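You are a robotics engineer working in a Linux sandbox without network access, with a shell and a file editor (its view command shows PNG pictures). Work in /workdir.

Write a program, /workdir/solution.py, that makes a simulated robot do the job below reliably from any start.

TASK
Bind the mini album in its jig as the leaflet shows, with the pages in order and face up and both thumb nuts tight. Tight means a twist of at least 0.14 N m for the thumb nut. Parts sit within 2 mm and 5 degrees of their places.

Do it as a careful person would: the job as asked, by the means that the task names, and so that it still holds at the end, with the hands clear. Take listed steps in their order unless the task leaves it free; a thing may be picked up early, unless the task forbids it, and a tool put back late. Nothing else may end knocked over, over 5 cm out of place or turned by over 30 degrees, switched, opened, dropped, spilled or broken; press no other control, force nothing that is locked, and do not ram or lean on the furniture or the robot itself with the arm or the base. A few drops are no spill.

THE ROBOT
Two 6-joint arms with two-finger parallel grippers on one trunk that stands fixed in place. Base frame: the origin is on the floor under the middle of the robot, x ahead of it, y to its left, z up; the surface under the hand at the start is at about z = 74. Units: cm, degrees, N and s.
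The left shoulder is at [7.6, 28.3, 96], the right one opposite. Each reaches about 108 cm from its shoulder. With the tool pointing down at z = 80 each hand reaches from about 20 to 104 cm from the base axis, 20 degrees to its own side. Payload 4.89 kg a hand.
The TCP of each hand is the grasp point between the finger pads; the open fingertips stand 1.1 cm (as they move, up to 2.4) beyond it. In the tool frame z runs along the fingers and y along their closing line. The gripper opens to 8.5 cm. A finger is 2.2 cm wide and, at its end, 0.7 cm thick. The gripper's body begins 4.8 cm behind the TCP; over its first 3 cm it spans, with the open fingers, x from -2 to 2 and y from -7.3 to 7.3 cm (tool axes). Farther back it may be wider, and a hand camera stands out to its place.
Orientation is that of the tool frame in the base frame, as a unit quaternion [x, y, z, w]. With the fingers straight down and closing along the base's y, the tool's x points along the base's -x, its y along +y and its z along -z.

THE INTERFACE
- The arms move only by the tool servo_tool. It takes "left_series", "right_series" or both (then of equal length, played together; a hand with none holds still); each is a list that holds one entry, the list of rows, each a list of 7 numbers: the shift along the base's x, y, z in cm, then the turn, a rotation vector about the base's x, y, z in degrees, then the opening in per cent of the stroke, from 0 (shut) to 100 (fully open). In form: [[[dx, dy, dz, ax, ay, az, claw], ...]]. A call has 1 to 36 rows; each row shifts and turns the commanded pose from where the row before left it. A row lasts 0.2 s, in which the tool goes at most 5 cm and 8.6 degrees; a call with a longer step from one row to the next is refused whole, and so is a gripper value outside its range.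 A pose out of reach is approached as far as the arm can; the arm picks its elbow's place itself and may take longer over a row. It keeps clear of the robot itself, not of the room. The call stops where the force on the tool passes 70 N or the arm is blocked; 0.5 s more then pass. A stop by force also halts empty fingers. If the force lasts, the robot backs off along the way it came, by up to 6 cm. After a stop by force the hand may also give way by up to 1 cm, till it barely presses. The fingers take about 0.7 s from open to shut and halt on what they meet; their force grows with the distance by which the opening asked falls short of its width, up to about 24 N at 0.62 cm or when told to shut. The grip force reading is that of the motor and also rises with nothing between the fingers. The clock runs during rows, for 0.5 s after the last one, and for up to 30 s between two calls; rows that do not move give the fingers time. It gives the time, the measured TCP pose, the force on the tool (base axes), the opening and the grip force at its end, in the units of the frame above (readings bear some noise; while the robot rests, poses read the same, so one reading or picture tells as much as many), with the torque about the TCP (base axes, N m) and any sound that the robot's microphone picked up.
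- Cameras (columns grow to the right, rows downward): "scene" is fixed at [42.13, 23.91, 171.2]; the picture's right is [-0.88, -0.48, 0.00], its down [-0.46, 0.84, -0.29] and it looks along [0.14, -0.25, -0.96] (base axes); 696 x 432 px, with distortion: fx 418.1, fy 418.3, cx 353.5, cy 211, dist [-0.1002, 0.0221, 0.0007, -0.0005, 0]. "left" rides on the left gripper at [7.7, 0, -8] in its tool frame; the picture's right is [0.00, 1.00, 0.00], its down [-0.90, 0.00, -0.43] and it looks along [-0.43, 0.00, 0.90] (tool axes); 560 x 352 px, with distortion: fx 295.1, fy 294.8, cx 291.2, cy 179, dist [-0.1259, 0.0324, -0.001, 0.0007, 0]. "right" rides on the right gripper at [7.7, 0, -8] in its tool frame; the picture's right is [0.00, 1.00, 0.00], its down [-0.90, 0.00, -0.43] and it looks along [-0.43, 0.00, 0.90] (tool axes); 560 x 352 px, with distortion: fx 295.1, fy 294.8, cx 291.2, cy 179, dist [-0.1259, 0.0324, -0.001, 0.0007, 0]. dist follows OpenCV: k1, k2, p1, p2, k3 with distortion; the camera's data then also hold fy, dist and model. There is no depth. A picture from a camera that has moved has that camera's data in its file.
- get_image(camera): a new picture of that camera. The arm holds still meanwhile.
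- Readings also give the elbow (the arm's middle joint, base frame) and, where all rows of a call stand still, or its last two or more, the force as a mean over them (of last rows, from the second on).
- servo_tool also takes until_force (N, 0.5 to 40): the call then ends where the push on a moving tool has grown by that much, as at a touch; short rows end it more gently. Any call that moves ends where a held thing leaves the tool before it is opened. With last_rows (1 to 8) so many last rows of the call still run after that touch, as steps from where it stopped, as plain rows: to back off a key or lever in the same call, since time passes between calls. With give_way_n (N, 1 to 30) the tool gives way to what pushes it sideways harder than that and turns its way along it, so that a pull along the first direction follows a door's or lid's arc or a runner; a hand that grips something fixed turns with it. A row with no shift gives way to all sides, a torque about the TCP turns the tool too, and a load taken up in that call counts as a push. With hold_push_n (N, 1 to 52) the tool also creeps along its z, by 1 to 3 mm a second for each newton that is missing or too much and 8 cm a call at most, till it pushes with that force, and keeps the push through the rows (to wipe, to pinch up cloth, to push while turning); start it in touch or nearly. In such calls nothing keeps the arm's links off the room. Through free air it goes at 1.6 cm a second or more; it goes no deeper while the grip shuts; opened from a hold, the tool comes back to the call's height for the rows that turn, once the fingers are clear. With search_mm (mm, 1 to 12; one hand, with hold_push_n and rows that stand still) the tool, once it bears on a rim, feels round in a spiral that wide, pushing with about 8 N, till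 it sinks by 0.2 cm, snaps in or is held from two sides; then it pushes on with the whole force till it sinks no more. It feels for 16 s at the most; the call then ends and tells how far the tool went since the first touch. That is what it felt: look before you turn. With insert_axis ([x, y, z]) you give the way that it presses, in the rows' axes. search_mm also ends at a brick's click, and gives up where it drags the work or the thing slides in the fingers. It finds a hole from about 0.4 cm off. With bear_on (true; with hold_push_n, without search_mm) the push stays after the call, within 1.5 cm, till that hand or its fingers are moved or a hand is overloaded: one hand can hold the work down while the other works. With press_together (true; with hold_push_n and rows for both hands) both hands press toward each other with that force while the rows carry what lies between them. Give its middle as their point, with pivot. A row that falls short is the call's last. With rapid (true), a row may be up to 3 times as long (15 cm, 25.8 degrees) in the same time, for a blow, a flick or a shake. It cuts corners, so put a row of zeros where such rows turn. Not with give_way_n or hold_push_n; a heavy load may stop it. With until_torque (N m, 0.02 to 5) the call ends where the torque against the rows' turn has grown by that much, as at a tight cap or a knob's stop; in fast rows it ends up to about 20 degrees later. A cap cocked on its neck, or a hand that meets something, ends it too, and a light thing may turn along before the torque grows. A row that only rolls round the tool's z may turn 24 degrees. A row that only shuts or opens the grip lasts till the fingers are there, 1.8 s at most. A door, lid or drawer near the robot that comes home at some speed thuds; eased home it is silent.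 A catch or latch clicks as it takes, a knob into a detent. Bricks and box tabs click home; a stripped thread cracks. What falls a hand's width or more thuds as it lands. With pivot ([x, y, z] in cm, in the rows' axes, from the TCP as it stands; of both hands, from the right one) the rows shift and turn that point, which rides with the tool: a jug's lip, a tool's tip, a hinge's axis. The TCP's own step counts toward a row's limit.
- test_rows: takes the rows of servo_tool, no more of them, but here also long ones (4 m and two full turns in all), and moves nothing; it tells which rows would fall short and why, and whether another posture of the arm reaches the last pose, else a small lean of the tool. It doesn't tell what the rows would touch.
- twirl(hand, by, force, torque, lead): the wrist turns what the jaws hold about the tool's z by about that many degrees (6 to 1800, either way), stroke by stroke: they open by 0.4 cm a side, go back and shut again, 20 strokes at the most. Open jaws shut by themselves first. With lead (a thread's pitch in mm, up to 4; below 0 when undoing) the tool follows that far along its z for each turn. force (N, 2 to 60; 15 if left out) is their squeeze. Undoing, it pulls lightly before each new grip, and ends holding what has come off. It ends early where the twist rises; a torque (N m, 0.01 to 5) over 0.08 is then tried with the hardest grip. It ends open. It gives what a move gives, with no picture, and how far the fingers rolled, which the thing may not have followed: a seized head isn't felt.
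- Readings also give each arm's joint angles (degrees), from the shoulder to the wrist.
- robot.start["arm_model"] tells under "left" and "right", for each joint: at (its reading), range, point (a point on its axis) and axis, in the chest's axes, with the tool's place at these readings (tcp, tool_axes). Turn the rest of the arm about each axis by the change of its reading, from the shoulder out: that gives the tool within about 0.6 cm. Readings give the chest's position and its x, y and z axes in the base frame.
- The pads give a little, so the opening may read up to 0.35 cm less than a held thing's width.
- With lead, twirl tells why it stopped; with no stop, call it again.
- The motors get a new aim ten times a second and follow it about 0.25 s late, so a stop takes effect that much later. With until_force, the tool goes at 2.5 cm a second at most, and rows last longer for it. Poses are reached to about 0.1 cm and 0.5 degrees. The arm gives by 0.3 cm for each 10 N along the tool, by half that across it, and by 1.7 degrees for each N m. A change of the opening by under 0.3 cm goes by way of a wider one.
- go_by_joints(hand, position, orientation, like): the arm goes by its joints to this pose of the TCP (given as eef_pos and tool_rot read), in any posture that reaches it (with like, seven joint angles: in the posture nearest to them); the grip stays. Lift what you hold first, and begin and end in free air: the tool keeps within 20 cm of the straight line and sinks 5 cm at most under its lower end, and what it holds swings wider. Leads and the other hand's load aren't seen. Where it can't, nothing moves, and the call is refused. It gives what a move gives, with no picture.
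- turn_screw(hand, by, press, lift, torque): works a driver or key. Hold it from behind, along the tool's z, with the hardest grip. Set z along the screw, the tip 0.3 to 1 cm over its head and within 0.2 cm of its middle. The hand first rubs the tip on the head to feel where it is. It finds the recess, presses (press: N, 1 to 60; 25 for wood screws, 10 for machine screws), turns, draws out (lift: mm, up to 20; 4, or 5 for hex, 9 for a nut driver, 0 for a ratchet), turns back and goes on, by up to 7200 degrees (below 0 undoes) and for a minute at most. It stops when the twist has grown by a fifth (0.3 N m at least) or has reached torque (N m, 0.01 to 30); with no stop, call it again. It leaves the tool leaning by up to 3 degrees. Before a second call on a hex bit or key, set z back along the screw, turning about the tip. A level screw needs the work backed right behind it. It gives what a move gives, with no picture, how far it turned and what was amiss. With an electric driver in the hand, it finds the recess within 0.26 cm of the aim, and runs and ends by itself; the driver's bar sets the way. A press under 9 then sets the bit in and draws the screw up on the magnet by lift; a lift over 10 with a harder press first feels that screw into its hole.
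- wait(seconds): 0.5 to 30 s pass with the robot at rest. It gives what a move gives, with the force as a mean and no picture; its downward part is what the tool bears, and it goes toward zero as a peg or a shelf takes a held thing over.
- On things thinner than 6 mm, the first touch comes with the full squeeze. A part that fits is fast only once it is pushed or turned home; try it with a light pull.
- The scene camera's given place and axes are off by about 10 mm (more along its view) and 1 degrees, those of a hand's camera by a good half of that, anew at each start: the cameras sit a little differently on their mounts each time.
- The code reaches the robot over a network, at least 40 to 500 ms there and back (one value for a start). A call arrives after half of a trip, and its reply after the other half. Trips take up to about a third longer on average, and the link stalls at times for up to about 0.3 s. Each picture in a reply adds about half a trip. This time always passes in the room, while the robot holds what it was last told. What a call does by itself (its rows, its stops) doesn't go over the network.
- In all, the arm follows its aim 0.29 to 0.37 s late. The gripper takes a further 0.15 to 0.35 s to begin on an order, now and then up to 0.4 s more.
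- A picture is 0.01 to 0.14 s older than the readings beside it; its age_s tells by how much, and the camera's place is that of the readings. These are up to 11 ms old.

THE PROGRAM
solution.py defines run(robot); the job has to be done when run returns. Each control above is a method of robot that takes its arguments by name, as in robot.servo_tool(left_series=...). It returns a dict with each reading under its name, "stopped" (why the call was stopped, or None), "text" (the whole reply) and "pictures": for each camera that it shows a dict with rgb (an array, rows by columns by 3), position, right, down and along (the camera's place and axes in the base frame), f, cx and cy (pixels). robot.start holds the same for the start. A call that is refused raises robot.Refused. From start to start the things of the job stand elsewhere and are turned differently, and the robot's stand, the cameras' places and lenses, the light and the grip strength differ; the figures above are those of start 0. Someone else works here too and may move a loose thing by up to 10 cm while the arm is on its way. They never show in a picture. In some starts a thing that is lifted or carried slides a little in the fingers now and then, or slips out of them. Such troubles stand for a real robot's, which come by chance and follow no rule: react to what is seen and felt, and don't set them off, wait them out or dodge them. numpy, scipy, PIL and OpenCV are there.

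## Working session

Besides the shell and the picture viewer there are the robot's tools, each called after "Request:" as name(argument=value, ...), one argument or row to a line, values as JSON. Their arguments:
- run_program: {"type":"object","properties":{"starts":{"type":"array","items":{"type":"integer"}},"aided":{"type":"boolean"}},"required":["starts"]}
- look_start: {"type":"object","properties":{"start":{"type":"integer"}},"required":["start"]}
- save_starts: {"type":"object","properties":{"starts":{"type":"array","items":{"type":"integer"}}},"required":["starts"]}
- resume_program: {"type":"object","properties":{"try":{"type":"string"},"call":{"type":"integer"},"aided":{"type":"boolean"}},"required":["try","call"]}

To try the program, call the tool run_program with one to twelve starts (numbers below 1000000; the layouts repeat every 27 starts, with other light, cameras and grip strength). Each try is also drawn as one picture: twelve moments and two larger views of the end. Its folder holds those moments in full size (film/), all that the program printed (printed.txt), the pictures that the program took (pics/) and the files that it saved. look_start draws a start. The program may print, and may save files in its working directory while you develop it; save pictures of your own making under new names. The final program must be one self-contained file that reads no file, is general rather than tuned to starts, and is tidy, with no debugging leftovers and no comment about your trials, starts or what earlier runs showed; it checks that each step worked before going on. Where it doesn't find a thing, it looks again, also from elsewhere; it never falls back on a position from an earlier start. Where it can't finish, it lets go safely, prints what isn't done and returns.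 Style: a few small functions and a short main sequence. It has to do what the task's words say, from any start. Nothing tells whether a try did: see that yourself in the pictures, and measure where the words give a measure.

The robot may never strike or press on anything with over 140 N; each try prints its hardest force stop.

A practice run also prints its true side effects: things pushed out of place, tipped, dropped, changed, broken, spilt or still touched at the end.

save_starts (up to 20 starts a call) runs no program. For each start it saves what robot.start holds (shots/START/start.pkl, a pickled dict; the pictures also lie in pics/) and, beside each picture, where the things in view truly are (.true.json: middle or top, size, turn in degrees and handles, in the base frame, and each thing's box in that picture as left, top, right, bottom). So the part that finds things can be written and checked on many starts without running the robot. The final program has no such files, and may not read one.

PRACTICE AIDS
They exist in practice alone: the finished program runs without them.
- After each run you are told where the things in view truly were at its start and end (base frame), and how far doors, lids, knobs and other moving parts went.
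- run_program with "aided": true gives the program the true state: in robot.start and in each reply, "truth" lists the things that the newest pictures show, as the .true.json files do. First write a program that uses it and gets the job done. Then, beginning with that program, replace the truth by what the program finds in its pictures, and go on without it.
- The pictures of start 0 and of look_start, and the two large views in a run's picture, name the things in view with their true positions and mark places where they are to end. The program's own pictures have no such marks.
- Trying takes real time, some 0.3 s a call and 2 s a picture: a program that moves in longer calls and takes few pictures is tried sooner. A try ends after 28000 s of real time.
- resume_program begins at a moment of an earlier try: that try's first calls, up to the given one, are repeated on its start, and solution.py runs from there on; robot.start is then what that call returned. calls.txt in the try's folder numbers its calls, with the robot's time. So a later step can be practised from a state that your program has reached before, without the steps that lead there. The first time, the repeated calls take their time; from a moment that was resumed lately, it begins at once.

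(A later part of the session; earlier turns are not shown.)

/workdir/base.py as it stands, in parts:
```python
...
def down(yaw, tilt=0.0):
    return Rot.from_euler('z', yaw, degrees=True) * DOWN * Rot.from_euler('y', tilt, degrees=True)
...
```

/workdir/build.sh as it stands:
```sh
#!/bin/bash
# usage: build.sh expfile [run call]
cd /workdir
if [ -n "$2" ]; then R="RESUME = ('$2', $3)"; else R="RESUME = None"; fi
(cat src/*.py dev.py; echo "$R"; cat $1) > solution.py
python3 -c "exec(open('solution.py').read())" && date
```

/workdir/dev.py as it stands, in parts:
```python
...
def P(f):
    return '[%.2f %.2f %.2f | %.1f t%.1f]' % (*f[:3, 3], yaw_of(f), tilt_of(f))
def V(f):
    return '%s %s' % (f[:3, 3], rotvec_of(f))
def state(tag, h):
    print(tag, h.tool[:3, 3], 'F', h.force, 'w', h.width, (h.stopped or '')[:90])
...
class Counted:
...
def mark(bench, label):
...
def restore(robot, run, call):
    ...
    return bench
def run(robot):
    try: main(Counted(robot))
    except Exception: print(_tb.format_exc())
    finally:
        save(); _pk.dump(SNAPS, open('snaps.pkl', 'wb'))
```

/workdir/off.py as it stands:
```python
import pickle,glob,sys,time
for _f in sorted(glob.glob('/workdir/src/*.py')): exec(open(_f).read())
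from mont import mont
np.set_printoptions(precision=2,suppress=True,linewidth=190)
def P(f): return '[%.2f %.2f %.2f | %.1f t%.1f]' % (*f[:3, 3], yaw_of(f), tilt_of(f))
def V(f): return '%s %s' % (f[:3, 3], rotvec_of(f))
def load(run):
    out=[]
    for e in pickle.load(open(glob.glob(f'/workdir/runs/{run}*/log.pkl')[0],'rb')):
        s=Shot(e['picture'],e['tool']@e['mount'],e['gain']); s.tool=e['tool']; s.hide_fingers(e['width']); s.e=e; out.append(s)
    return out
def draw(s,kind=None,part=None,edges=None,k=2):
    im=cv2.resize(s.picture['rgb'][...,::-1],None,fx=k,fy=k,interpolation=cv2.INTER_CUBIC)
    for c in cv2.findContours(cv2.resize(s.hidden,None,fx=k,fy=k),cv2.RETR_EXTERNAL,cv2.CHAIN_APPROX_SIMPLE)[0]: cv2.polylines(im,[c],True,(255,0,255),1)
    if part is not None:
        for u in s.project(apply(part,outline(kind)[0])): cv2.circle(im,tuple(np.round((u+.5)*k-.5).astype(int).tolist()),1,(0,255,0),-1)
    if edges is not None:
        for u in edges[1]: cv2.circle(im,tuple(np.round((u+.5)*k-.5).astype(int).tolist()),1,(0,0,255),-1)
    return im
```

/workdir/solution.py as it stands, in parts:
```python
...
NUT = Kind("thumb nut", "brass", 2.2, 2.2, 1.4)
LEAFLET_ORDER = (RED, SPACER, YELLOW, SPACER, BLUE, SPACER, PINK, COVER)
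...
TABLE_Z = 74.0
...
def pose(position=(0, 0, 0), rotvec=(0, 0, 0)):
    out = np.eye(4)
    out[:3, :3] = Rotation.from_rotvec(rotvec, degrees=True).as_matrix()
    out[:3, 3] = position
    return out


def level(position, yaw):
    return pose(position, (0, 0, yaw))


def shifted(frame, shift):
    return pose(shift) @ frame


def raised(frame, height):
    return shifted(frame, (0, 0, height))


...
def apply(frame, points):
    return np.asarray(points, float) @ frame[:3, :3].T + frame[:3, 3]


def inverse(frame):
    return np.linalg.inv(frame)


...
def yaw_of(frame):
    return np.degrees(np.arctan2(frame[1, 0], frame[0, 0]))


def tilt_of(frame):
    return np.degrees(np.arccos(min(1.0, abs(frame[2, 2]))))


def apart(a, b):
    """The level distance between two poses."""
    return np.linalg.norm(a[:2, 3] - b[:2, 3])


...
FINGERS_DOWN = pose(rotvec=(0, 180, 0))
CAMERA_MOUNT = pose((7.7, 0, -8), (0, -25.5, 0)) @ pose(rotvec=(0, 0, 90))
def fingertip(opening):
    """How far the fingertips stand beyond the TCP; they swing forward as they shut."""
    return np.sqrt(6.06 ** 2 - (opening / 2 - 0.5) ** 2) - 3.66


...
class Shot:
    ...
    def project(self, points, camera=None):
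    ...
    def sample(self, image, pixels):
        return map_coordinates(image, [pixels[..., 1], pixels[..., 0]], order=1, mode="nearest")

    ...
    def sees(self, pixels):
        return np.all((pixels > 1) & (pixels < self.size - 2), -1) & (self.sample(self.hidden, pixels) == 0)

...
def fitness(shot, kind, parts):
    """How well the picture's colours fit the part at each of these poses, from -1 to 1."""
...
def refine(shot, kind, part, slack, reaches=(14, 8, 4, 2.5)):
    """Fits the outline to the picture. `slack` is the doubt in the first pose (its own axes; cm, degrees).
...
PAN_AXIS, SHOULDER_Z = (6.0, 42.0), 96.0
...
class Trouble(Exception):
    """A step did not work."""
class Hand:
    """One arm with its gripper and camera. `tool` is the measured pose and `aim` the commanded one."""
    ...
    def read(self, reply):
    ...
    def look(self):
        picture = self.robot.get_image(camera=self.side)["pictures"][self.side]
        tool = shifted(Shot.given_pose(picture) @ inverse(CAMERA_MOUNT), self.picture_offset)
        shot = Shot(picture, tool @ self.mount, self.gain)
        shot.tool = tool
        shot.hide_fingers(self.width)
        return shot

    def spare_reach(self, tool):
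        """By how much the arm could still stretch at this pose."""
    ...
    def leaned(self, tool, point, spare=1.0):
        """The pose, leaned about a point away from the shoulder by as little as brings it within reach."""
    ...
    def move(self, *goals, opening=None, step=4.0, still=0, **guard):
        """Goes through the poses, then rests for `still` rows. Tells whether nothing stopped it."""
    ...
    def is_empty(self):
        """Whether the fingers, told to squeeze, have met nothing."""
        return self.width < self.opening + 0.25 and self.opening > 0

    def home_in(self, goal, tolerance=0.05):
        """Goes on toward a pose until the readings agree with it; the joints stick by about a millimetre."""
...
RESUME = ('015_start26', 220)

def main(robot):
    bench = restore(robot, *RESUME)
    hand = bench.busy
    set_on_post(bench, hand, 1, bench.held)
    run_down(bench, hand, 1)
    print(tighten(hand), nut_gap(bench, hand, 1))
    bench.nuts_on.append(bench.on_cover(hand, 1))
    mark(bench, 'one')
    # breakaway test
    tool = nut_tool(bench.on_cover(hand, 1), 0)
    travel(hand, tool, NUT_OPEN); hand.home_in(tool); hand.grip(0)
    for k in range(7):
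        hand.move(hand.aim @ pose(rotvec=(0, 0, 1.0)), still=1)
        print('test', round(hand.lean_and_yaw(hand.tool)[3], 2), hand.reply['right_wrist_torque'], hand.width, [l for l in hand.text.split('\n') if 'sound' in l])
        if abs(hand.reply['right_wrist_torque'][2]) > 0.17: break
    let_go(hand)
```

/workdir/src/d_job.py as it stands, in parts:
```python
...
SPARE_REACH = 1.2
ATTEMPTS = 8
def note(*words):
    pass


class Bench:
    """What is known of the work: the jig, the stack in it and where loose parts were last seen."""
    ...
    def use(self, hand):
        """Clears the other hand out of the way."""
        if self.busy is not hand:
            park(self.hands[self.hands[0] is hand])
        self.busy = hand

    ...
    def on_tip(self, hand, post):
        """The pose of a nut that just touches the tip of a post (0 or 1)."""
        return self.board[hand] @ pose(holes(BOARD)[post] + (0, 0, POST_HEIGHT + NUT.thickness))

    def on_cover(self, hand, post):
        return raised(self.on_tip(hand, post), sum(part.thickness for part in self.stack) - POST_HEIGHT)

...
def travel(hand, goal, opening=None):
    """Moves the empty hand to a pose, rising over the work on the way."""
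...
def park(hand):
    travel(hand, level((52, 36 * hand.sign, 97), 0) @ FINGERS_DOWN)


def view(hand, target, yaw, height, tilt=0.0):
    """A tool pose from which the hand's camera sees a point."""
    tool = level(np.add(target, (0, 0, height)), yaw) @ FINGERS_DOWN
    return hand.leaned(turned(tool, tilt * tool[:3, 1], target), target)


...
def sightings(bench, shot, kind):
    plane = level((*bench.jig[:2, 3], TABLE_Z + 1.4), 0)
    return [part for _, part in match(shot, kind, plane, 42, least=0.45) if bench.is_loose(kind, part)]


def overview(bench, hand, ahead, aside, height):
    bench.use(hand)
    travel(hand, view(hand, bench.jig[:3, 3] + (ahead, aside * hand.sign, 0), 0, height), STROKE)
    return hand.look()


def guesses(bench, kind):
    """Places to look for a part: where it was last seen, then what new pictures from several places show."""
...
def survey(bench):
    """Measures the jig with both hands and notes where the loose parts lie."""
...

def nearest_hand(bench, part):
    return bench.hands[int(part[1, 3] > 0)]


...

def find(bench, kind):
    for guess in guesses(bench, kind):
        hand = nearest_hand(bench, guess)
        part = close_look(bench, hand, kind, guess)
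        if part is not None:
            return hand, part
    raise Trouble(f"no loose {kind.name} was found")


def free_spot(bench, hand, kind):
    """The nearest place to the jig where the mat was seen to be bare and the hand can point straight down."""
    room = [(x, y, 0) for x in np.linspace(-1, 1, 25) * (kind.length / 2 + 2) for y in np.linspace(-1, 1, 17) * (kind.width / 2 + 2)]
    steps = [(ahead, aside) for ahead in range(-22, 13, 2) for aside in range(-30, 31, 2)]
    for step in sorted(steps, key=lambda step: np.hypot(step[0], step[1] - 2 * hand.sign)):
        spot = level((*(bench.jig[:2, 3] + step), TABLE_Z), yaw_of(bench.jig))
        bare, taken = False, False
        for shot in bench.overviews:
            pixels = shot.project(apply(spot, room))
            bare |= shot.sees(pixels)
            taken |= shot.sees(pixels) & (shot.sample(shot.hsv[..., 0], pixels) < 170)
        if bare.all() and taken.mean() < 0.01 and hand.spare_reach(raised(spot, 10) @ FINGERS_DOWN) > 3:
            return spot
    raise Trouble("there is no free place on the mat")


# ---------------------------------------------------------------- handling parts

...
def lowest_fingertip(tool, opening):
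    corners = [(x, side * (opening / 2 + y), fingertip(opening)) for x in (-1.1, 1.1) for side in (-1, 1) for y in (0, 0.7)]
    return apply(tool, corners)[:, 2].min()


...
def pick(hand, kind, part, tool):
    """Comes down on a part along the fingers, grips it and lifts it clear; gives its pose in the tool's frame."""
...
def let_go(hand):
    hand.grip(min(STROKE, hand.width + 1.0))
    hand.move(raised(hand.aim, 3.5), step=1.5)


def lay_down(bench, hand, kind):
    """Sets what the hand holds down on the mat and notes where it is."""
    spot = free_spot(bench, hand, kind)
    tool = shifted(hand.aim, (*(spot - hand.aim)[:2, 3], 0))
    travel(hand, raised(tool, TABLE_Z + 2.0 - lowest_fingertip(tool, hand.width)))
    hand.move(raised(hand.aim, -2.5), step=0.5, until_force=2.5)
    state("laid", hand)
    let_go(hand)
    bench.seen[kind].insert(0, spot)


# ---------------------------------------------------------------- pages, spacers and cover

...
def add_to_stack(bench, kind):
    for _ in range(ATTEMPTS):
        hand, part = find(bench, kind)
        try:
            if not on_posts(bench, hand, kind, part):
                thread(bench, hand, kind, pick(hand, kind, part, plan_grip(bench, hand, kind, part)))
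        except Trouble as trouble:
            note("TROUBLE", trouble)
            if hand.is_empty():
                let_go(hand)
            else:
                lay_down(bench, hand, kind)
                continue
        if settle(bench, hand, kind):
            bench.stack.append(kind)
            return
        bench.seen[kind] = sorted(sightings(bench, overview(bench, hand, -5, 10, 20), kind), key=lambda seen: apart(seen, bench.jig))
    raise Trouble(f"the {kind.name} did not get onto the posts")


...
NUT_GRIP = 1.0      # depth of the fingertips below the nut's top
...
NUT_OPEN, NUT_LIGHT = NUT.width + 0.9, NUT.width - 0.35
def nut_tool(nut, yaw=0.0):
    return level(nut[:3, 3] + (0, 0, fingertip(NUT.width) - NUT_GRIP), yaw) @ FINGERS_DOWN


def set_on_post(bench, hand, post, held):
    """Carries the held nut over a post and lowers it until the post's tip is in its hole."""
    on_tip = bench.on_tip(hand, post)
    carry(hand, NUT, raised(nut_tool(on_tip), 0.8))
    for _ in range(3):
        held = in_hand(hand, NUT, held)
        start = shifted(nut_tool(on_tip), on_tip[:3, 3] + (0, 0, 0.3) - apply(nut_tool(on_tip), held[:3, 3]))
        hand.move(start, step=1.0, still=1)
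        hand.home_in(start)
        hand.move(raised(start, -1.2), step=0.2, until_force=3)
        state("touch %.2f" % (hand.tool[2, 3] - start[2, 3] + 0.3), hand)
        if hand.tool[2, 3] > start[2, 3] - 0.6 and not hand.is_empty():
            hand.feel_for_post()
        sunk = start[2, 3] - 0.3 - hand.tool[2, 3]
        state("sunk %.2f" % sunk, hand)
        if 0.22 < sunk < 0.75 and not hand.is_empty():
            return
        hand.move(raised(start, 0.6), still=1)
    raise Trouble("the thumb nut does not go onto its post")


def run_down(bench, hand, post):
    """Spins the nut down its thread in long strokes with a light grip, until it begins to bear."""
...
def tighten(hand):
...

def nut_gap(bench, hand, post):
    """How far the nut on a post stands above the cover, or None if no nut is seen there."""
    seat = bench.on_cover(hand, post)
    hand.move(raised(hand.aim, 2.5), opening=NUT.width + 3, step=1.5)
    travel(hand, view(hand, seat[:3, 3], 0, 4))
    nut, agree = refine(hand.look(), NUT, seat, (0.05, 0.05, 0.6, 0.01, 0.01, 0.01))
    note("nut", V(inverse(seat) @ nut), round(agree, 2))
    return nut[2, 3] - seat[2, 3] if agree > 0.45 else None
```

View /workdir/my/nuts_again.png

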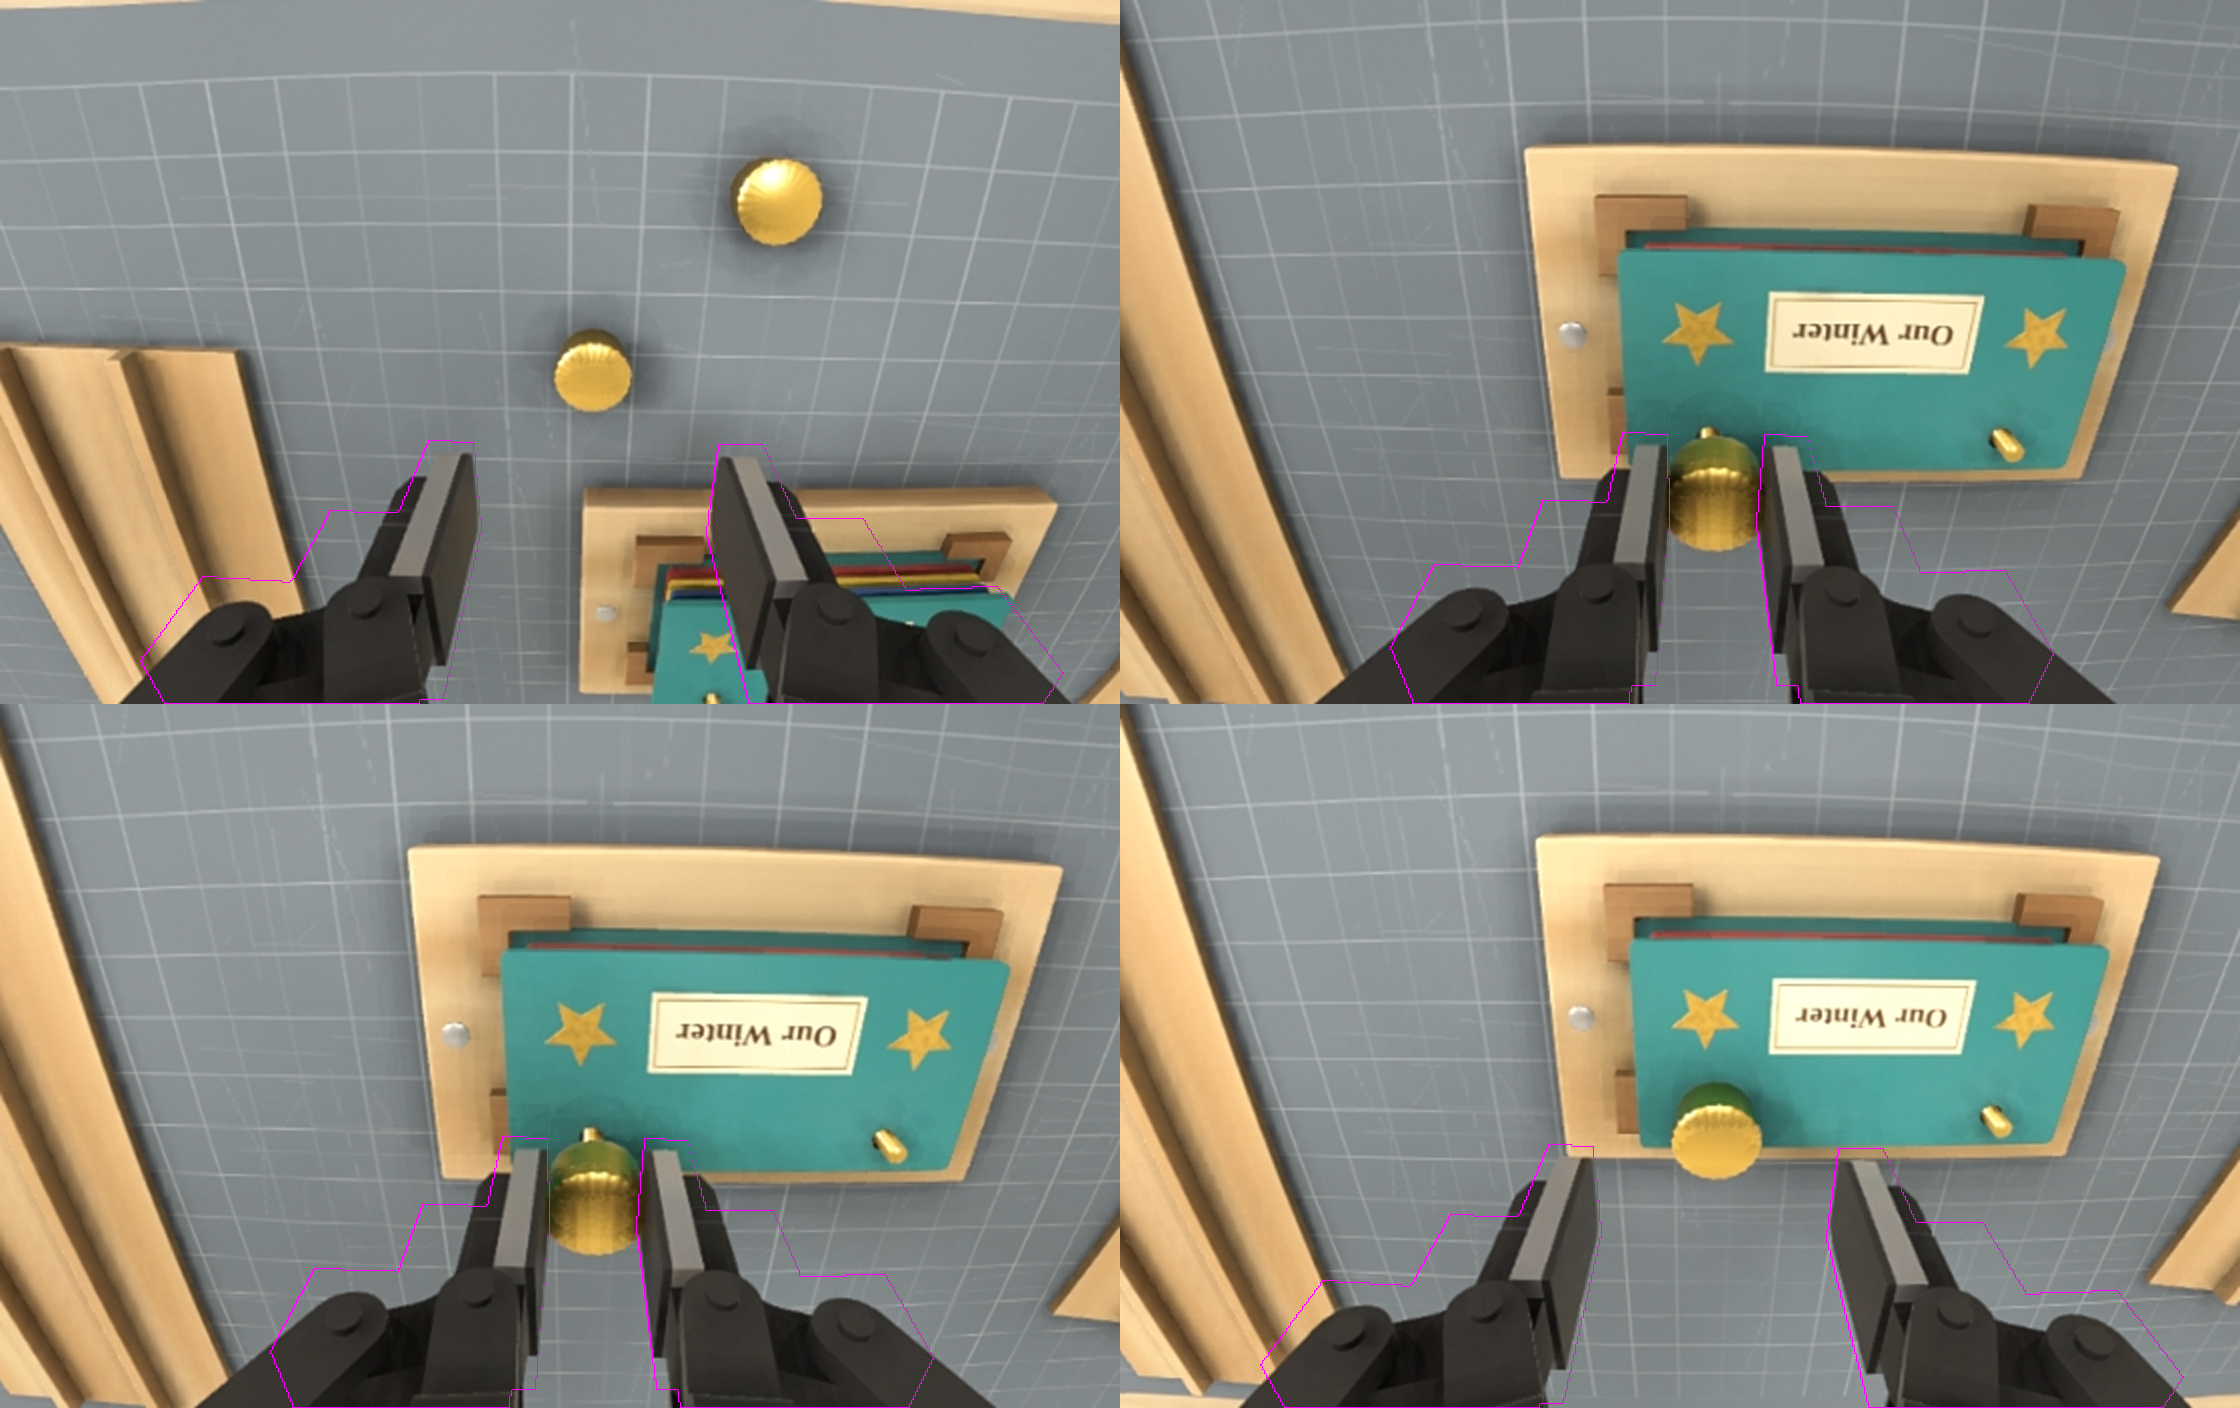

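```bash
cd /workdir && df -h . | tail -1 && nproc && cp -r src src_old2 && python3 - <<'E'
import re
p='src/d_job.py'; s=open(p).read()

s=s.replace('''def nearest_hand(bench, part):
    return bench.hands[int(part[1, 3] > 0)]
''','''def reach_over(hand, part):
    """By how much the arm could still stretch with its fingers pointing down just above a part."""
    return hand.spare_reach(level(part[:3, 3] + (0, 0, 3.5), 0) @ FINGERS_DOWN)
''')
s=s.replace('''def find(bench, kind):
    for guess in guesses(bench, kind):
        hand = nearest_hand(bench, guess)
        part''','''def find(bench, kind, preferred=()):
    """A loose part, as measured by the nearer hand or by a preferred one that reaches it."""
    for guess in guesses(bench, kind):
        able = [hand for hand in preferred if reach_over(hand, guess) > SPARE_REACH]
        hand = max(able or bench.hands, key=lambda hand: reach_over(hand, guess))
        part''')
a=s.index('def free_spot'); b=s.index('# ---------------------------------------------------------------- handling parts')
s=s[:a]+'''def clutter(shots, frame, half_length, half_width):
    """The share of a rectangle on the table that the pictures do not show to be bare mat."""
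    x, y = np.meshgrid(np.arange(-half_length, half_length + 0.1, 0.5), np.arange(-half_width, half_width + 0.1, 0.5))
    points = apply(frame, np.stack([x, y, 0 * x], -1))
    shown, taken = False, False
    for shot in shots:
        pixels = shot.project(points)
        shown |= shot.sees(pixels)
        taken |= shot.sees(pixels) & (shot.sample(shot.hsv[..., 0], pixels) < 170)
    return np.mean(taken | ~shown)


def free_spot(bench, kind, near, hands):
    """The nearest bare place on the mat at which one of the hands can point straight down."""
    spots = [level((*(bench.jig[:2, 3] + (ahead, aside)), TABLE_Z), yaw_of(bench.jig))
             for ahead in range(-22, 17, 2) for aside in range(-30, 31, 2)]
    for spot in sorted(spots, key=lambda spot: apart(spot, near)):
        if (max(reach_over(hand, spot) for hand in hands) > SPARE_REACH + 1.5
                and clutter(bench.overviews, spot, kind.length / 2 + 2, kind.width / 2 + 2) < 0.01):
            return spot
    raise Trouble("there is no free place on the mat")


'''+s[b:]
a=s.index('def lay_down'); b=s.index('# ---------------------------------------------------------------- pages, spacers and cover')
s=s[:a]+'''def lay_down(bench, hand, kind, takers):
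    """Sets what the hand holds down on the mat, within reach of one of the takers, and notes where it is."""
    spot = free_spot(bench, kind, hand.aim, takers)
    tips = apply(hand.aim, (0, 0, fingertip(hand.width)))
    tool = shifted(hand.aim, (*(spot[:2, 3] - tips[:2]), 0))
    bench.seen[kind].insert(0, spot)
    travel(hand, raised(tool, TABLE_Z + 1.5 - lowest_fingertip(tool, hand.width)))
    hand.move(raised(hand.aim, -2.5), step=0.5, until_force=2.5)
    state("laid", hand)
    let_go(hand)


def look_round(bench, hand, kind):
    """Notes anew where parts of a kind lie, the nearest to the hand first."""
    place = hand.aim
    found = sightings(bench, overview(bench, hand, -3, 10, 20), kind)
    others = [part for part in bench.seen[kind] if all(apart(part, other) > 3 for other in found)]
    bench.seen[kind] = sorted(found, key=lambda part: apart(part, place)) + others


'''+s[b:]
s=s.replace('''                lay_down(bench, hand, kind)
                continue''','''                lay_down(bench, hand, kind, [hand])
                continue''')
s=s.replace('''        bench.seen[kind] = sorted(sightings(bench, overview(bench, hand, -5, 10, 20), kind), key=lambda seen: apart(seen, bench.jig))
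''','''        look_round(bench, hand, kind)
''')
s=s.replace('''def set_on_post(''','''def nut_grip(hand, nut):
    """The tool's pose for a loose nut; for one that is far off it leans away from the shoulder."""
    x, y = nut[:2, 3] - (PAN_AXIS[0], hand.sign * PAN_AXIS[1])
    tips = nut[:3, 3] - (0, 0, NUT_GRIP)
    tool = hand.leaned(nut_tool(nut, np.degrees(np.arctan2(y, x))), tips, SPARE_REACH)
    return raised(tool, 0.6 * (tips[2] - lowest_fingertip(tool, NUT.width)))


def set_on_post(''')
a=s.index('def nut_gap')
s=s[:a]+'''def nut_gap(bench, hand, post):
    """How far the nut on a post stands above the cover, or None if no nut is seen there."""
    seat = bench.on_cover(hand, post)
    travel(hand, view(hand, seat[:3, 3], 0, 4), NUT.width + 3)
    shot = hand.look()
    nut, agree = refine(shot, NUT, seat, (0.05, 0.05, 0.6, 0.01, 0.01, 0.01))
    note("nut", V(inverse(seat) @ nut), round(agree, 2), fitness(shot, NUT, [nut]))
    return nut[2, 3] - seat[2, 3] if agree > 0.45 else None


def reach_round(bench, hand, post, gap):
    """Brings the open fingers down round the nut on a post."""
    bench.use(hand)
    tool = nut_tool(raised(bench.on_cover(hand, post), gap))
    travel(hand, raised(tool, 1.5), NUT_OPEN)
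    hand.home_in(raised(tool, 1.5), 0.1)
    if not hand.move(tool, step=0.5, until_force=4):
        raise Trouble("the fingers do not pass round the thumb nut")
    hand.home_in(tool, 0.08)


def start_nut(bench, post):
    """Brings a loose nut onto a post. Gives the hand that is then round it."""
    spare = {hand: hand.spare_reach(nut_tool(bench.on_tip(hand, post))) for hand in bench.hands}
    turners = [hand for hand in bench.hands if spare[hand] >= min(SPARE_REACH, max(spare.values()))]
    for _ in range(ATTEMPTS):
        hand, nut = find(bench, NUT, turners)
        try:
            held = pick(hand, NUT, nut, nut_grip(hand, nut))
            if hand in turners and tilt_of(hand.aim) < 0.5:
                set_on_post(bench, hand, post, held)
                return hand
        except Trouble as trouble:
            note("TROUBLE", trouble)
        if not hand.is_empty():
            lay_down(bench, hand, NUT, turners)
            continue
        let_go(hand)
        gap = nut_gap(bench, hand, post) if hand in turners else None
        if gap is not None:
            reach_round(bench, hand, post, gap)
            return hand
        look_round(bench, hand, NUT)
    raise Trouble("no thumb nut got onto the post")


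def fasten(bench, post):
    """Screws a nut onto a post until it is tight and seen to bear on the cover. Gives the hand that did it."""
    gap = None
    for _ in range(3):
        if gap is None:
            hand = start_nut(bench, post)
        else:
            reach_round(bench, hand, post, gap)
        run_down(bench, hand, post)
        tight = tighten(hand)
        let_go(hand)
        gap = nut_gap(bench, hand, post)
        if tight and gap is not None and gap < 0.2:
            bench.nuts_on.append(bench.on_cover(hand, post))
            return hand
    raise Trouble("a thumb nut does not get tight")


def retighten(bench, hand, post):
    """The second nut takes load off the first, so that one is tried again."""
    reach_round(bench, hand, post, 0.0)
    tight = tighten(hand)
    let_go(hand)
    if not tight:
        raise Trouble("the first thumb nut does not get tight")
'''
open(p,'w').write(s)
open('src/e_main.py','w').write('''

# ---------------------------------------------------------------- the job

def clear_away(bench):
    """Lowers anything still held until it bears on something, lets go and draws both hands back."""
    for hand in bench.hands:
        try:
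            if hand.width > hand.opening + 0.25:
                hand.move(raised(hand.aim, TABLE_Z - lowest_fingertip(hand.aim, hand.width)), step=0.5, until_force=3)
                let_go(hand)
            park(hand)
        except (Trouble, bench.robot.Refused) as trouble:
            print(f"The {hand.side} hand could not be drawn back: {trouble}")


def run(robot):
    bench = Bench(robot)
    try:
        survey(bench)
        for kind in LEAFLET_ORDER:
            add_to_stack(bench, kind)
        hands = [fasten(bench, post) for post in (0, 1)]
        retighten(bench, hands[0], 0)
        print("The album is bound and both thumb nuts are tight.")
    except (Trouble, robot.Refused) as trouble:
        missing = [kind.name for kind in (*LEAFLET_ORDER, NUT, NUT)][len(bench.stack) + len(bench.nuts_on):]
        print(f"Stopped because {trouble}. Not done: {', '.join(missing) or 'the last tightening'}.")
    clear_away(bench)
''')
d=open('dev.py').read()
d=d.replace('''def run(robot):
    try: main(Counted(robot))''','''real_run = run
def _marked(f, label):
    def g(bench, *a):
        mark(bench, '%s %s t=%.0f cpu=%.0f' % (label, getattr(a[0], 'name', a[0]), max(h.reply.get('t', 0) for h in bench.hands), _time.process_time()))
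        return f(bench, *a)
    return g
add_to_stack, fasten = _marked(add_to_stack, 'add'), _marked(fasten, 'fasten')
def go_on(bench):
    for kind in LEAFLET_ORDER[len(bench.stack):]: add_to_stack(bench, kind)
    hands = [fasten(bench, post) for post in (0, 1)[len(bench.nuts_on):]]
    clear_away(bench)
def run(robot):
    try: main(Counted(robot))''')
open('dev.py','w').write(d)
open('full.py','w').write('''
def main(robot):
    if RESUME: go_on(restore(robot, *RESUME))
    else: real_run(robot)
''')
E
./build.sh full.py; grep -n "nearest_hand" solution.py
cat > t2.py <<'E'
from off import *
import time
T=pickle.load(open('truth.pkl','rb'))
def mk(side):
    h=Hand.__new__(Hand); h.side=side; h.sign=1 if side=='left' else -1; return h
for xy,side in (((99.6,7.1),'left'),((99.6,-7.9),'right'),((94.9,-.2),'right'),((88,6),'left')):
    h=mk(side); g=nut_grip(h,level((*xy,75.4),0)); print(xy,P(g),lowest_fingertip(g,2.2),h.spare_reach(g),h.spare_reach(raised(g,83-g[2,3])), (g@CAMERA_MOUNT)[:3,3], h.spare_reach(g@pose((0,0,-2.8))))
E
python3 t2.py
```

```text
/dev/vda        252G  2.0G   80G   3% /
2
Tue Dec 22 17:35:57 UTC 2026
(99.6, 7.1) [98.84 7.38 76.85 | 159.6 t20.0] 74.24951113693672 1.2804983100204623 1.0302144440748862 [89.5  10.87 81.74] 2.1985598133142332
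(99.6, -7.9) [98.84 -8.18 76.85 | -160.0 t20.0] 74.2495111369367 1.5602686875255642 1.3090984110043848 [ 89.47 -11.59  81.74] 2.4782135993336993
(94.9, -0.2) [94.31 -0.48 76.86 | -154.8 t16.0] 74.27871956344053 1.3735039047809465 1.033042605611442 [85.62 -4.57 82.43] 2.0611007037026496
(88, 6) [88.00 6.00 76.77 | 156.3 t0.0] 74.4 2.981600423940563 2.344324043996636 [80.95  9.1  84.77] 2.755337827537545
```

Request:
run_program(
  starts=[1,8,24],
)

```text
start 1: the program ran to its end; ended at 251 s after 136 calls; force stops 0; side effects: none; picture: runs/020_start1/film.png
truly, at the start (base frame, cm): album page middle [73.8, -18.6, 75.4], turned -90.0 degrees; spacer strip middle [97.8, 34.1, 75.3], turned -74.0 degrees; album page middle [90.8, 32.0, 75.4], turned -74.0 degrees; spacer strip middle [91.3, -18.5, 75.3], turned -90.0 degrees; album page middle [74.7, 27.3, 75.4], turned -74.0 degrees; spacer strip middle [96.6, -18.5, 75.3], turned -90.0 degrees; album page middle [82.8, 29.7, 75.3], turned -74.0 degrees; album cover middle [82.8, -18.6, 75.3], turned -90.0 degrees; thumb nut middle [98.6, 4.9, 74.7], turned -148.0 degrees; thumb nut middle [65.8, -7.3, 74.7], turned 1.0 degrees; ribbed rest middle [85.5, 30.5, 74.6], turned -74.0 degrees
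truly, at the end (base frame, cm): album page middle [81.2, 2.9, 75.7], turned -90.0 degrees; album page middle [81.1, 3.0, 76.2], turned -90.0 degrees; spacer strip middle [91.3, -18.5, 75.3], turned -90.0 degrees; album page middle [74.7, 27.3, 75.4], turned -74.0 degrees; spacer strip middle [83.0, 2.9, 76.4], turned -90.0 degrees; album page middle [82.8, 29.7, 75.3], turned -74.0 degrees; album cover middle [82.8, -18.6, 75.3], turned -90.0 degrees; thumb nut middle [98.6, 4.9, 74.7], turned -148.0 degrees; thumb nut middle [65.8, -7.3, 74.7], turned 1.0 degrees; clock tower middle [71.7, -64.0, 76.0], turned -90.0 degrees; ribbed rest middle [85.5, 30.5, 74.6], turned -74.0 degrees; ribbed rest middle [84.8, -18.5, 74.6], turned -90.0 degrees; house roof middle [83.7, -60.5, 77.9], turned -90.0 degrees
arried [80.68  2.77 80.97] F [ 0.   0.5 -0.4] w 5.2 
held [ 0.02 -0.13  0.02] [ 0.12  0.31 -0.07] 0.9 [-0.02  0.02  1.42] 5.2
gap 0.47 0.4 4.5
work_down 2.36 [81.23  3.12 79.92] F [ 0.8 -0.5  0.8] w 5.2 stopped in row 4 (right hand): the force on the tool changed by as much as was asked; the 
work_down 0.02 [81.25  2.91 77.58] F [-0.4  0.3  0.3] w 5.2 
stack [0.11 0.07 0.01] [ 0.29 -0.17  0.02] 0.93 0.96
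MARK 61 add spacer strip t=107 cpu=14
look spacer strip 0.94 [97.80 34.13 75.47 | -73.4 t0.0] 0.97 0.96
lean 2 -2
above [-0.02 -0.09  0.01] [97.61 34.14 78.87] F [-0.3 -0.3 -0.3] w 2.84 
grip [97.77 34.09 76.98] F [-0.09 -0.21 -0.09] w 1.45 
carried [82.74  2.93 81.69] F [ 0.   0.6 -0.2] w 1.45 
held [0.1  0.05 0.  ] [-0.56 -0.69 -0.02] 0.79 [-0.02  0.04  1.51] 1.45
gap 1.07 2.8 7.3
work_down 0.09 [82.9   3.   78.64] F [-0.3 -0.3 -0.2] w 1.45 
stack [-0.01  0.   -0.13] [ 2.61 -1.66 -0.73] 0.81 0.77
MARK 81 add yellow page t=142 cpu=14
look yellow page 0.94 [90.81 31.99 75.38 | -73.5 t0.0] 1.0 0.96
lean 0 0
above [0.02 0.06 0.04] [90.83 32.05 78.44] F [-0.1  0.3  0. ] w 6.48 
grip [90.81 32.18 76.88] F [0.01 0.   0.08] w 5.24 
carried [81.25  3.36 81.35] F [-0.2  0.  -1.4] w 5.24 
held [0.   0.07 0.07] [ 0.11  0.21 -0.01] 0.88 [-0.18  0.02  1.43] 5.24
gap 0.45 0.1 7.8
work_down -0.14 [81.12  3.15 77.92] F [ 0.4 -0.2  0.4] w 5.24 
stack [-0.   -0.03  0.11] [-0.08  0.45 -0.05] 0.92 0.92
MARK 98 add spacer strip t=170 cpu=14
look spacer strip 0.97 [96.54 -18.56 75.46 | -90.0 t0.0] 0.96 0.98
lean 6 0
above [-0.01  0.02  0.01] [ 96.1  -18.54  78.85] F [ 0.3 -0.1 -0.6] w 2.78 
grip [ 96.53 -18.28  77.19] F [ 0.39 -0.04  0.33] w 1.5 
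carried [83.4   3.57 81.76] F [-1.5  0.   0.4] w 1.5 
held [-0.02  0.18 -0.07] [0.13 0.56 0.34] 0.85 [0.26 0.   1.81] 1.5
gap 0.85 5.9 5.1
work_down 0.23 [82.79  3.19 79.35] F [0.3 0.6 1.4] w 1.5 stopped in row 7 (right hand): the force on the tool changed by as much as was asked; the 
work_down 0.10 [82.74  3.23 79.22] F [ 0.8 -0.5  0.2] w 1.5 
stack [ 0.06 -0.    0.39] [-0.58 -4.1   0.15] 0.66 0.82
work_down 0.17 [82.84  3.04 79.12] F [-0.4 -1.4 -0.2] w 0.0 
stack [ 0.09 -0.    0.78] [-0.66 -7.42  0.17] 0.71 0.82
work_down 0.13 [83.03  2.88 79.08] F [0.  0.9 0.2] w 0.0 
stack [0.11 0.01 0.96] [-0.63 -8.33  0.14] 0.77 0.78
work_down 0.22 [82.89  2.96 79.17] F [ 0.4  0.  -1. ] w 0.0 
Stopped because the spacer strip does not slide down the posts. Not done: spacer strip, blue page, spacer strip, pink page, cover, thumb nut, thumb nut.

start 8: the program ran to its end; ended at 300 s after 159 calls; force stops 0; side effects: none; picture: runs/020_start8/film.png
truly, at the start (base frame, cm): album page middle [72.5, -22.2, 75.4], turned -81.0 degrees; spacer strip middle [92.7, 26.4, 75.3], turned -83.0 degrees; album page middle [85.4, 25.5, 75.4], turned -83.0 degrees; spacer strip middle [89.8, -19.5, 75.3], turned -81.0 degrees; album page middle [68.7, 23.5, 75.4], turned -83.0 degrees; spacer strip middle [95.0, -18.6, 75.3], turned -81.0 degrees; album page middle [77.1, 24.5, 75.3], turned -83.0 degrees; album cover middle [81.4, -20.8, 75.3], turned -81.0 degrees; thumb nut middle [58.1, -12.2, 74.7], turned 44.0 degrees; thumb nut middle [68.6, 12.2, 74.7], turned -85.0 degrees; ribbed rest middle [83.3, -20.5, 74.6], turned -81.0 degrees; album back board middle [76.1, -2.0, 76.8], turned -90.0 degrees; ribbed rest middle [80.0, 24.9, 74.6], turned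 -83.0 degrees
truly, at the end (base frame, cm): album page middle [76.2, -2.0, 75.7], turned -90.0 degrees; album page middle [76.2, -2.1, 76.2], turned -90.0 degrees; spacer strip middle [89.8, -19.5, 75.3], turned -81.0 degrees; album page middle [76.2, -2.0, 76.7], turned -90.0 degrees; album page middle [77.1, 24.5, 75.3], turned -83.0 degrees; album cover middle [81.4, -20.8, 75.3], turned -81.0 degrees; thumb nut middle [58.1, -12.2, 74.7], turned 44.0 degrees; thumb nut middle [68.6, 12.2, 74.7], turned -85.0 degrees; ribbed rest middle [80.0, 24.9, 74.6], turned -83.0 degrees; clock tower middle [66.7, -69.0, 76.0], turned -90.0 degrees; ribbed rest middle [83.3, -20.5, 74.6], turned -81.0 degrees; house roof middle [78.7, -65.5, 77.9], turned -90.0 degrees
2] 1.54
gap 0.83 2.0 10.5
work_down 0.73 [77.97 -1.95 79.28] F [-0.2  0.   0. ] w 1.48 stopped in row 9 (right hand): the force on the tool changed by as much as was asked; the 
work_down 0.12 [77.96 -2.13 78.67] F [ 0.5  1.  -0.2] w 1.48 
stack [ 0.05 -0.01 -0.07] [-0.68  1.47  0.1 ] 0.85 0.8
MARK 87 add yellow page t=158 cpu=14
look yellow page 0.94 [85.36 25.42 75.40 | -83.5 t0.0] 0.94 0.94
lean 0 0
above [-0.01  0.12 -0.13] [85.35 25.54 78.29] F [-0.5 -0.8  0.7] w 6.53 
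grip [85.47 25.43 76.71] F [-0.11  0.15 -0.03] w 5.2 
carried [75.85 -1.9  80.9 ] F [-0.7  0.  -0.8] w 5.2 
held [-0.14  0.09  0.04] [ 0.29 -0.4  -0.44] 0.92 [ 0.14 -0.02  1.27] 5.2
gap 0.64 0.5 9.2
work_down -0.04 [76.3  -2.19 78.06] F [-2.4  1.8  0.5] w 5.2 
stack [0.03 0.09 0.11] [ 0.05 -0.13 -0.21] 0.95 0.94
MARK 104 add spacer strip t=190 cpu=14
look spacer strip 0.95 [92.63 26.38 75.49 | -83.4 t0.0] 0.96 0.98
lean 0 0
above [-0.    0.06 -0.08] [92.63 26.44 78.81] F [-0.2  0.1  0.1] w 2.81 
grip [92.85 26.19 77.15] F [0.01 0.   0.21] w 1.5 
carried [78.25 -2.24 81.45] F [ 0.   0.1 -0.2] w 1.5 
held [ 0.01  0.18 -0.07] [-0.61 -0.45 -0.15] 0.81 [ 0.21 -0.01  1.73] 1.5
gap 0.78 0.6 7.8
work_down 1.22 [77.92 -2.26 80.21] F [0.3 0.1 0.1] w 1.5 stopped in row 4 (left hand): the force on the tool changed by as much as was asked; the c
work_down 0.10 [77.99 -2.28 79.09] F [-0.1 -0.9  0.1] w 1.5 
stack [0.   0.01 0.04] [-4.07 -0.14  0.05] 0.83 0.82
MARK 123 add blue page t=222 cpu=15
look blue page 0.92 [68.71 23.47 75.39 | -83.5 t0.0] 0.95 1.0
lean 0 0
above [-0.05 -0.05  0.11] [68.66 23.42 78.53] F [ 0.8 -0.3 -0.8] w 6.52 
grip [68.66 23.44 76.87] F [ 0.07 -0.09  0.  ] w 5.2 
carried [75.77 -1.96 81.17] F [-0.8  0.5  0.1] w 5.2 
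held [-0.1  -0.08  0.07] [ 0.54 -0.56 -0.01] 0.8 [ 0.12 -0.02  1.4 ] 5.2
gap 0.53 1.0 8.9
work_down 0.43 [76.24 -2.21 79.06] F [0.  0.5 0.5] w 5.2 stopped in row 7 (left hand): the force on the tool changed by as much as was asked; the c
work_down 0.03 [76.19 -2.22 78.66] F [0.7 2.3 1. ] w 5.2 
stack [ 0.04 -0.02  0.36] [-0.13  2.96  0.39] 0.88 0.87
work_down 0.17 [77.91 -2.03 79.34] F [-0.1  0.8  1.3] w 0.01 
stack [0.01 0.01 0.41] [-0.09  3.45  0.37] 0.85 0.85
work_down 0.17 [77.93 -2.   79.34] F [0.8 1.  1.6] w 0.0 
stack [-0.02  0.03  0.4 ] [0.07 3.35 0.46] 0.8 0.86
work_down 0.21 [77.87 -2.04 79.38] F [-0.4  0.1  0.1] w 0.0 
Stopped because the blue page does not slide down the posts. Not done: blue page, spacer strip, pink page, cover, thumb nut, thumb nut.

start 24: the program ran to its end; ended at 276 s after 179 calls; force stops 0; side effects: none; picture: runs/020_start24/film.png
truly, at the start (base frame, cm): album page middle [75.1, -22.1, 75.4], turned -88.0 degrees; spacer strip middle [96.3, 30.5, 75.3], turned -76.0 degrees; album page middle [89.3, 28.8, 75.4], turned -76.0 degrees; spacer strip middle [92.6, -21.6, 75.3], turned -88.0 degrees; album page middle [73.0, 24.6, 75.4], turned -76.0 degrees; spacer strip middle [97.9, -21.5, 75.3], turned -88.0 degrees; album page middle [81.1, 26.7, 75.3], turned -76.0 degrees; album cover middle [84.1, -21.9, 75.3], turned -88.0 degrees; thumb nut middle [71.2, -7.3, 74.7], turned -169.0 degrees; thumb nut middle [99.6, -7.9, 74.7], turned -13.0 degrees; ribbed rest middle [83.9, 27.4, 74.6], turned -76.0 degrees; album back board middle [81.1, 3.0, 76.8], turned -90.0 degrees; ribbed rest middle [86.1, -21.8, 74.6], turned -88.0 degrees
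truly, at the end (base frame, cm): album page middle [81.1, 3.0, 75.7], turned -90.0 degrees; spacer strip middle [82.9, 3.0, 76.4], turned -90.0 degrees; album page middle [81.2, 3.0, 76.2], turned -90.0 degrees; spacer strip middle [83.0, 3.0, 76.9], turned -90.0 degrees; album page middle [81.1, 3.0, 76.7], turned -90.0 degrees; album page middle [81.1, 26.7, 75.3], turned -76.0 degrees; album cover middle [84.1, -21.9, 75.3], turned -88.0 degrees; thumb nut middle [71.2, -7.3, 74.7], turned -169.0 degrees; thumb nut middle [99.6, -7.9, 74.7], turned -13.0 degrees; ribbed rest middle [83.9, 27.4, 74.6], turned -76.0 degrees; clock tower middle [71.7, -64.0, 76.0], turned -90.0 degrees; ribbed rest middle [86.1, -21.8, 74.6], turned -88.0 degrees; house roof middle [83.7, -60.5, 77.9], turned -90.0 degrees
 0.14] w 5.18 
carried [81.36  3.31 81.2 ] F [-0.1  0.  -0.4] w 5.18 
held [-0.    0.04  0.02] [ 2.43 -0.02 -0.4 ] 0.85 [-0.03 -0.01  1.35] 5.18
gap 0.69 2.5 6.5
work_down 0.82 [81.2   2.93 79.05] F [0.5 0.2 1.2] w 5.18 stopped in row 8 (left hand): the force on the tool changed by as much as was asked; the c
work_down -0.02 [81.2   3.03 78.21] F [ 0.7 -0.3  0.2] w 5.18 
stack [0.   0.   0.08] [0.18 0.19 0.  ] 0.99 0.94
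MARK 107 add spacer strip t=160 cpu=14
look spacer strip 0.93 [96.36 30.57 75.49 | -75.9 t0.0] 0.95 0.95
lean 0 0
above [ 0.1   0.01 -0.03] [96.46 30.58 78.86] F [-0.2  0.3 -0.1] w 2.8 
grip [96.35 30.61 77.17] F [0.11 0.07 0.  ] w 1.47 
carried [83.02  3.04 81.45] F [ 0.  -0.1  0.1] w 1.47 
held [ 0.06  0.02 -0.09] [ 0.15 -0.37 -0.06] 0.83 [-0.1   0.03  1.77] 1.47
gap 0.72 0.3 5.8
work_down 0.39 [83.05  3.16 79.38] F [-0.5  0.1  1.1] w 1.47 stopped in row 8 (left hand): the force on the tool changed by as much as was asked; the c
work_down -0.02 [82.96  3.1  78.97] F [ 0.3  0.2 -0.3] w 1.47 
stack [-0.05 -0.    0.09] [-0.67  1.59 -0.68] 0.87 0.8
MARK 125 add blue page t=185 cpu=15
look blue page 0.96 [73.01 24.62 75.40 | -75.9 t0.0] 1.0 1.0
lean 0 0
above [-0.02  0.02  0.05] [72.99 24.64 78.47] F [-0.3  0.3  0.3] w 6.58 
grip [73.   24.46 76.87] F [-0.14 -0.08  0.18] w 5.2 
carried [81.13  2.63 81.32] F [ 0.3 -0.3 -0.4] w 5.2 
held [-0.02 -0.02  0.06] [0.1  0.02 0.11] 0.88 [0.17 0.02 1.41] 5.2
gap 0.47 0.1 7.5
work_down 0.02 [81.17  2.82 78.6 ] F [ 0.   0.7 -0.3] w 5.2 
stack [ 0.01 -0.01  0.07] [ 0.1   0.4  -0.31] 0.92 0.88
MARK 145 add spacer strip t=211 cpu=15
look spacer strip 0.92 [92.64 -21.60 75.55 | -88.2 t0.0] 0.95 0.98
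lean 0 0
above [ 0.02 -0.1  -0.14] [ 92.66 -21.7   78.81] F [ 0.7  0.8 -0.5] w 2.79 
grip [ 92.6  -21.69  77.22] F [ 0.01 -0.02  0.3 ] w 1.45 
carried [83.04  3.03 81.62] F [ 0.2 -0.2  0.1] w 1.45 
held [ 0.04 -0.05 -0.06] [ 0.15 -0.05  0.21] 0.78 [-0.04  0.01  1.72] 1.45
gap 0.76 0.1 3.0
work_down -0.09 [82.95  2.93 79.44] F [-0.5 -0.3  0.3] w 1.45 
stack [-0.    0.01  0.42] [-1.17 -3.85 -0.09] 0.78 0.88
work_down 0.08 [82.88  2.93 79.61] F [0.8 0.  1.4] w 0.0 
stack [-0.02 -0.01  0.45] [ 0.77 -4.17 -0.12] 0.79 0.88
work_down 0.10 [82.92  2.9  79.63] F [0.2 0.5 0.2] w 0.0 
stack [-0.02  0.02  0.41] [-2.51 -3.98 -0.25] 0.79 0.88
work_down 0.17 [82.85  2.94 79.7 ] F [-0.2 -0.1 -0.1] w 0.0 
Stopped because the spacer strip does not slide down the posts. Not done: spacer strip, pink page, cover, thumb nut, thumb nut.
```

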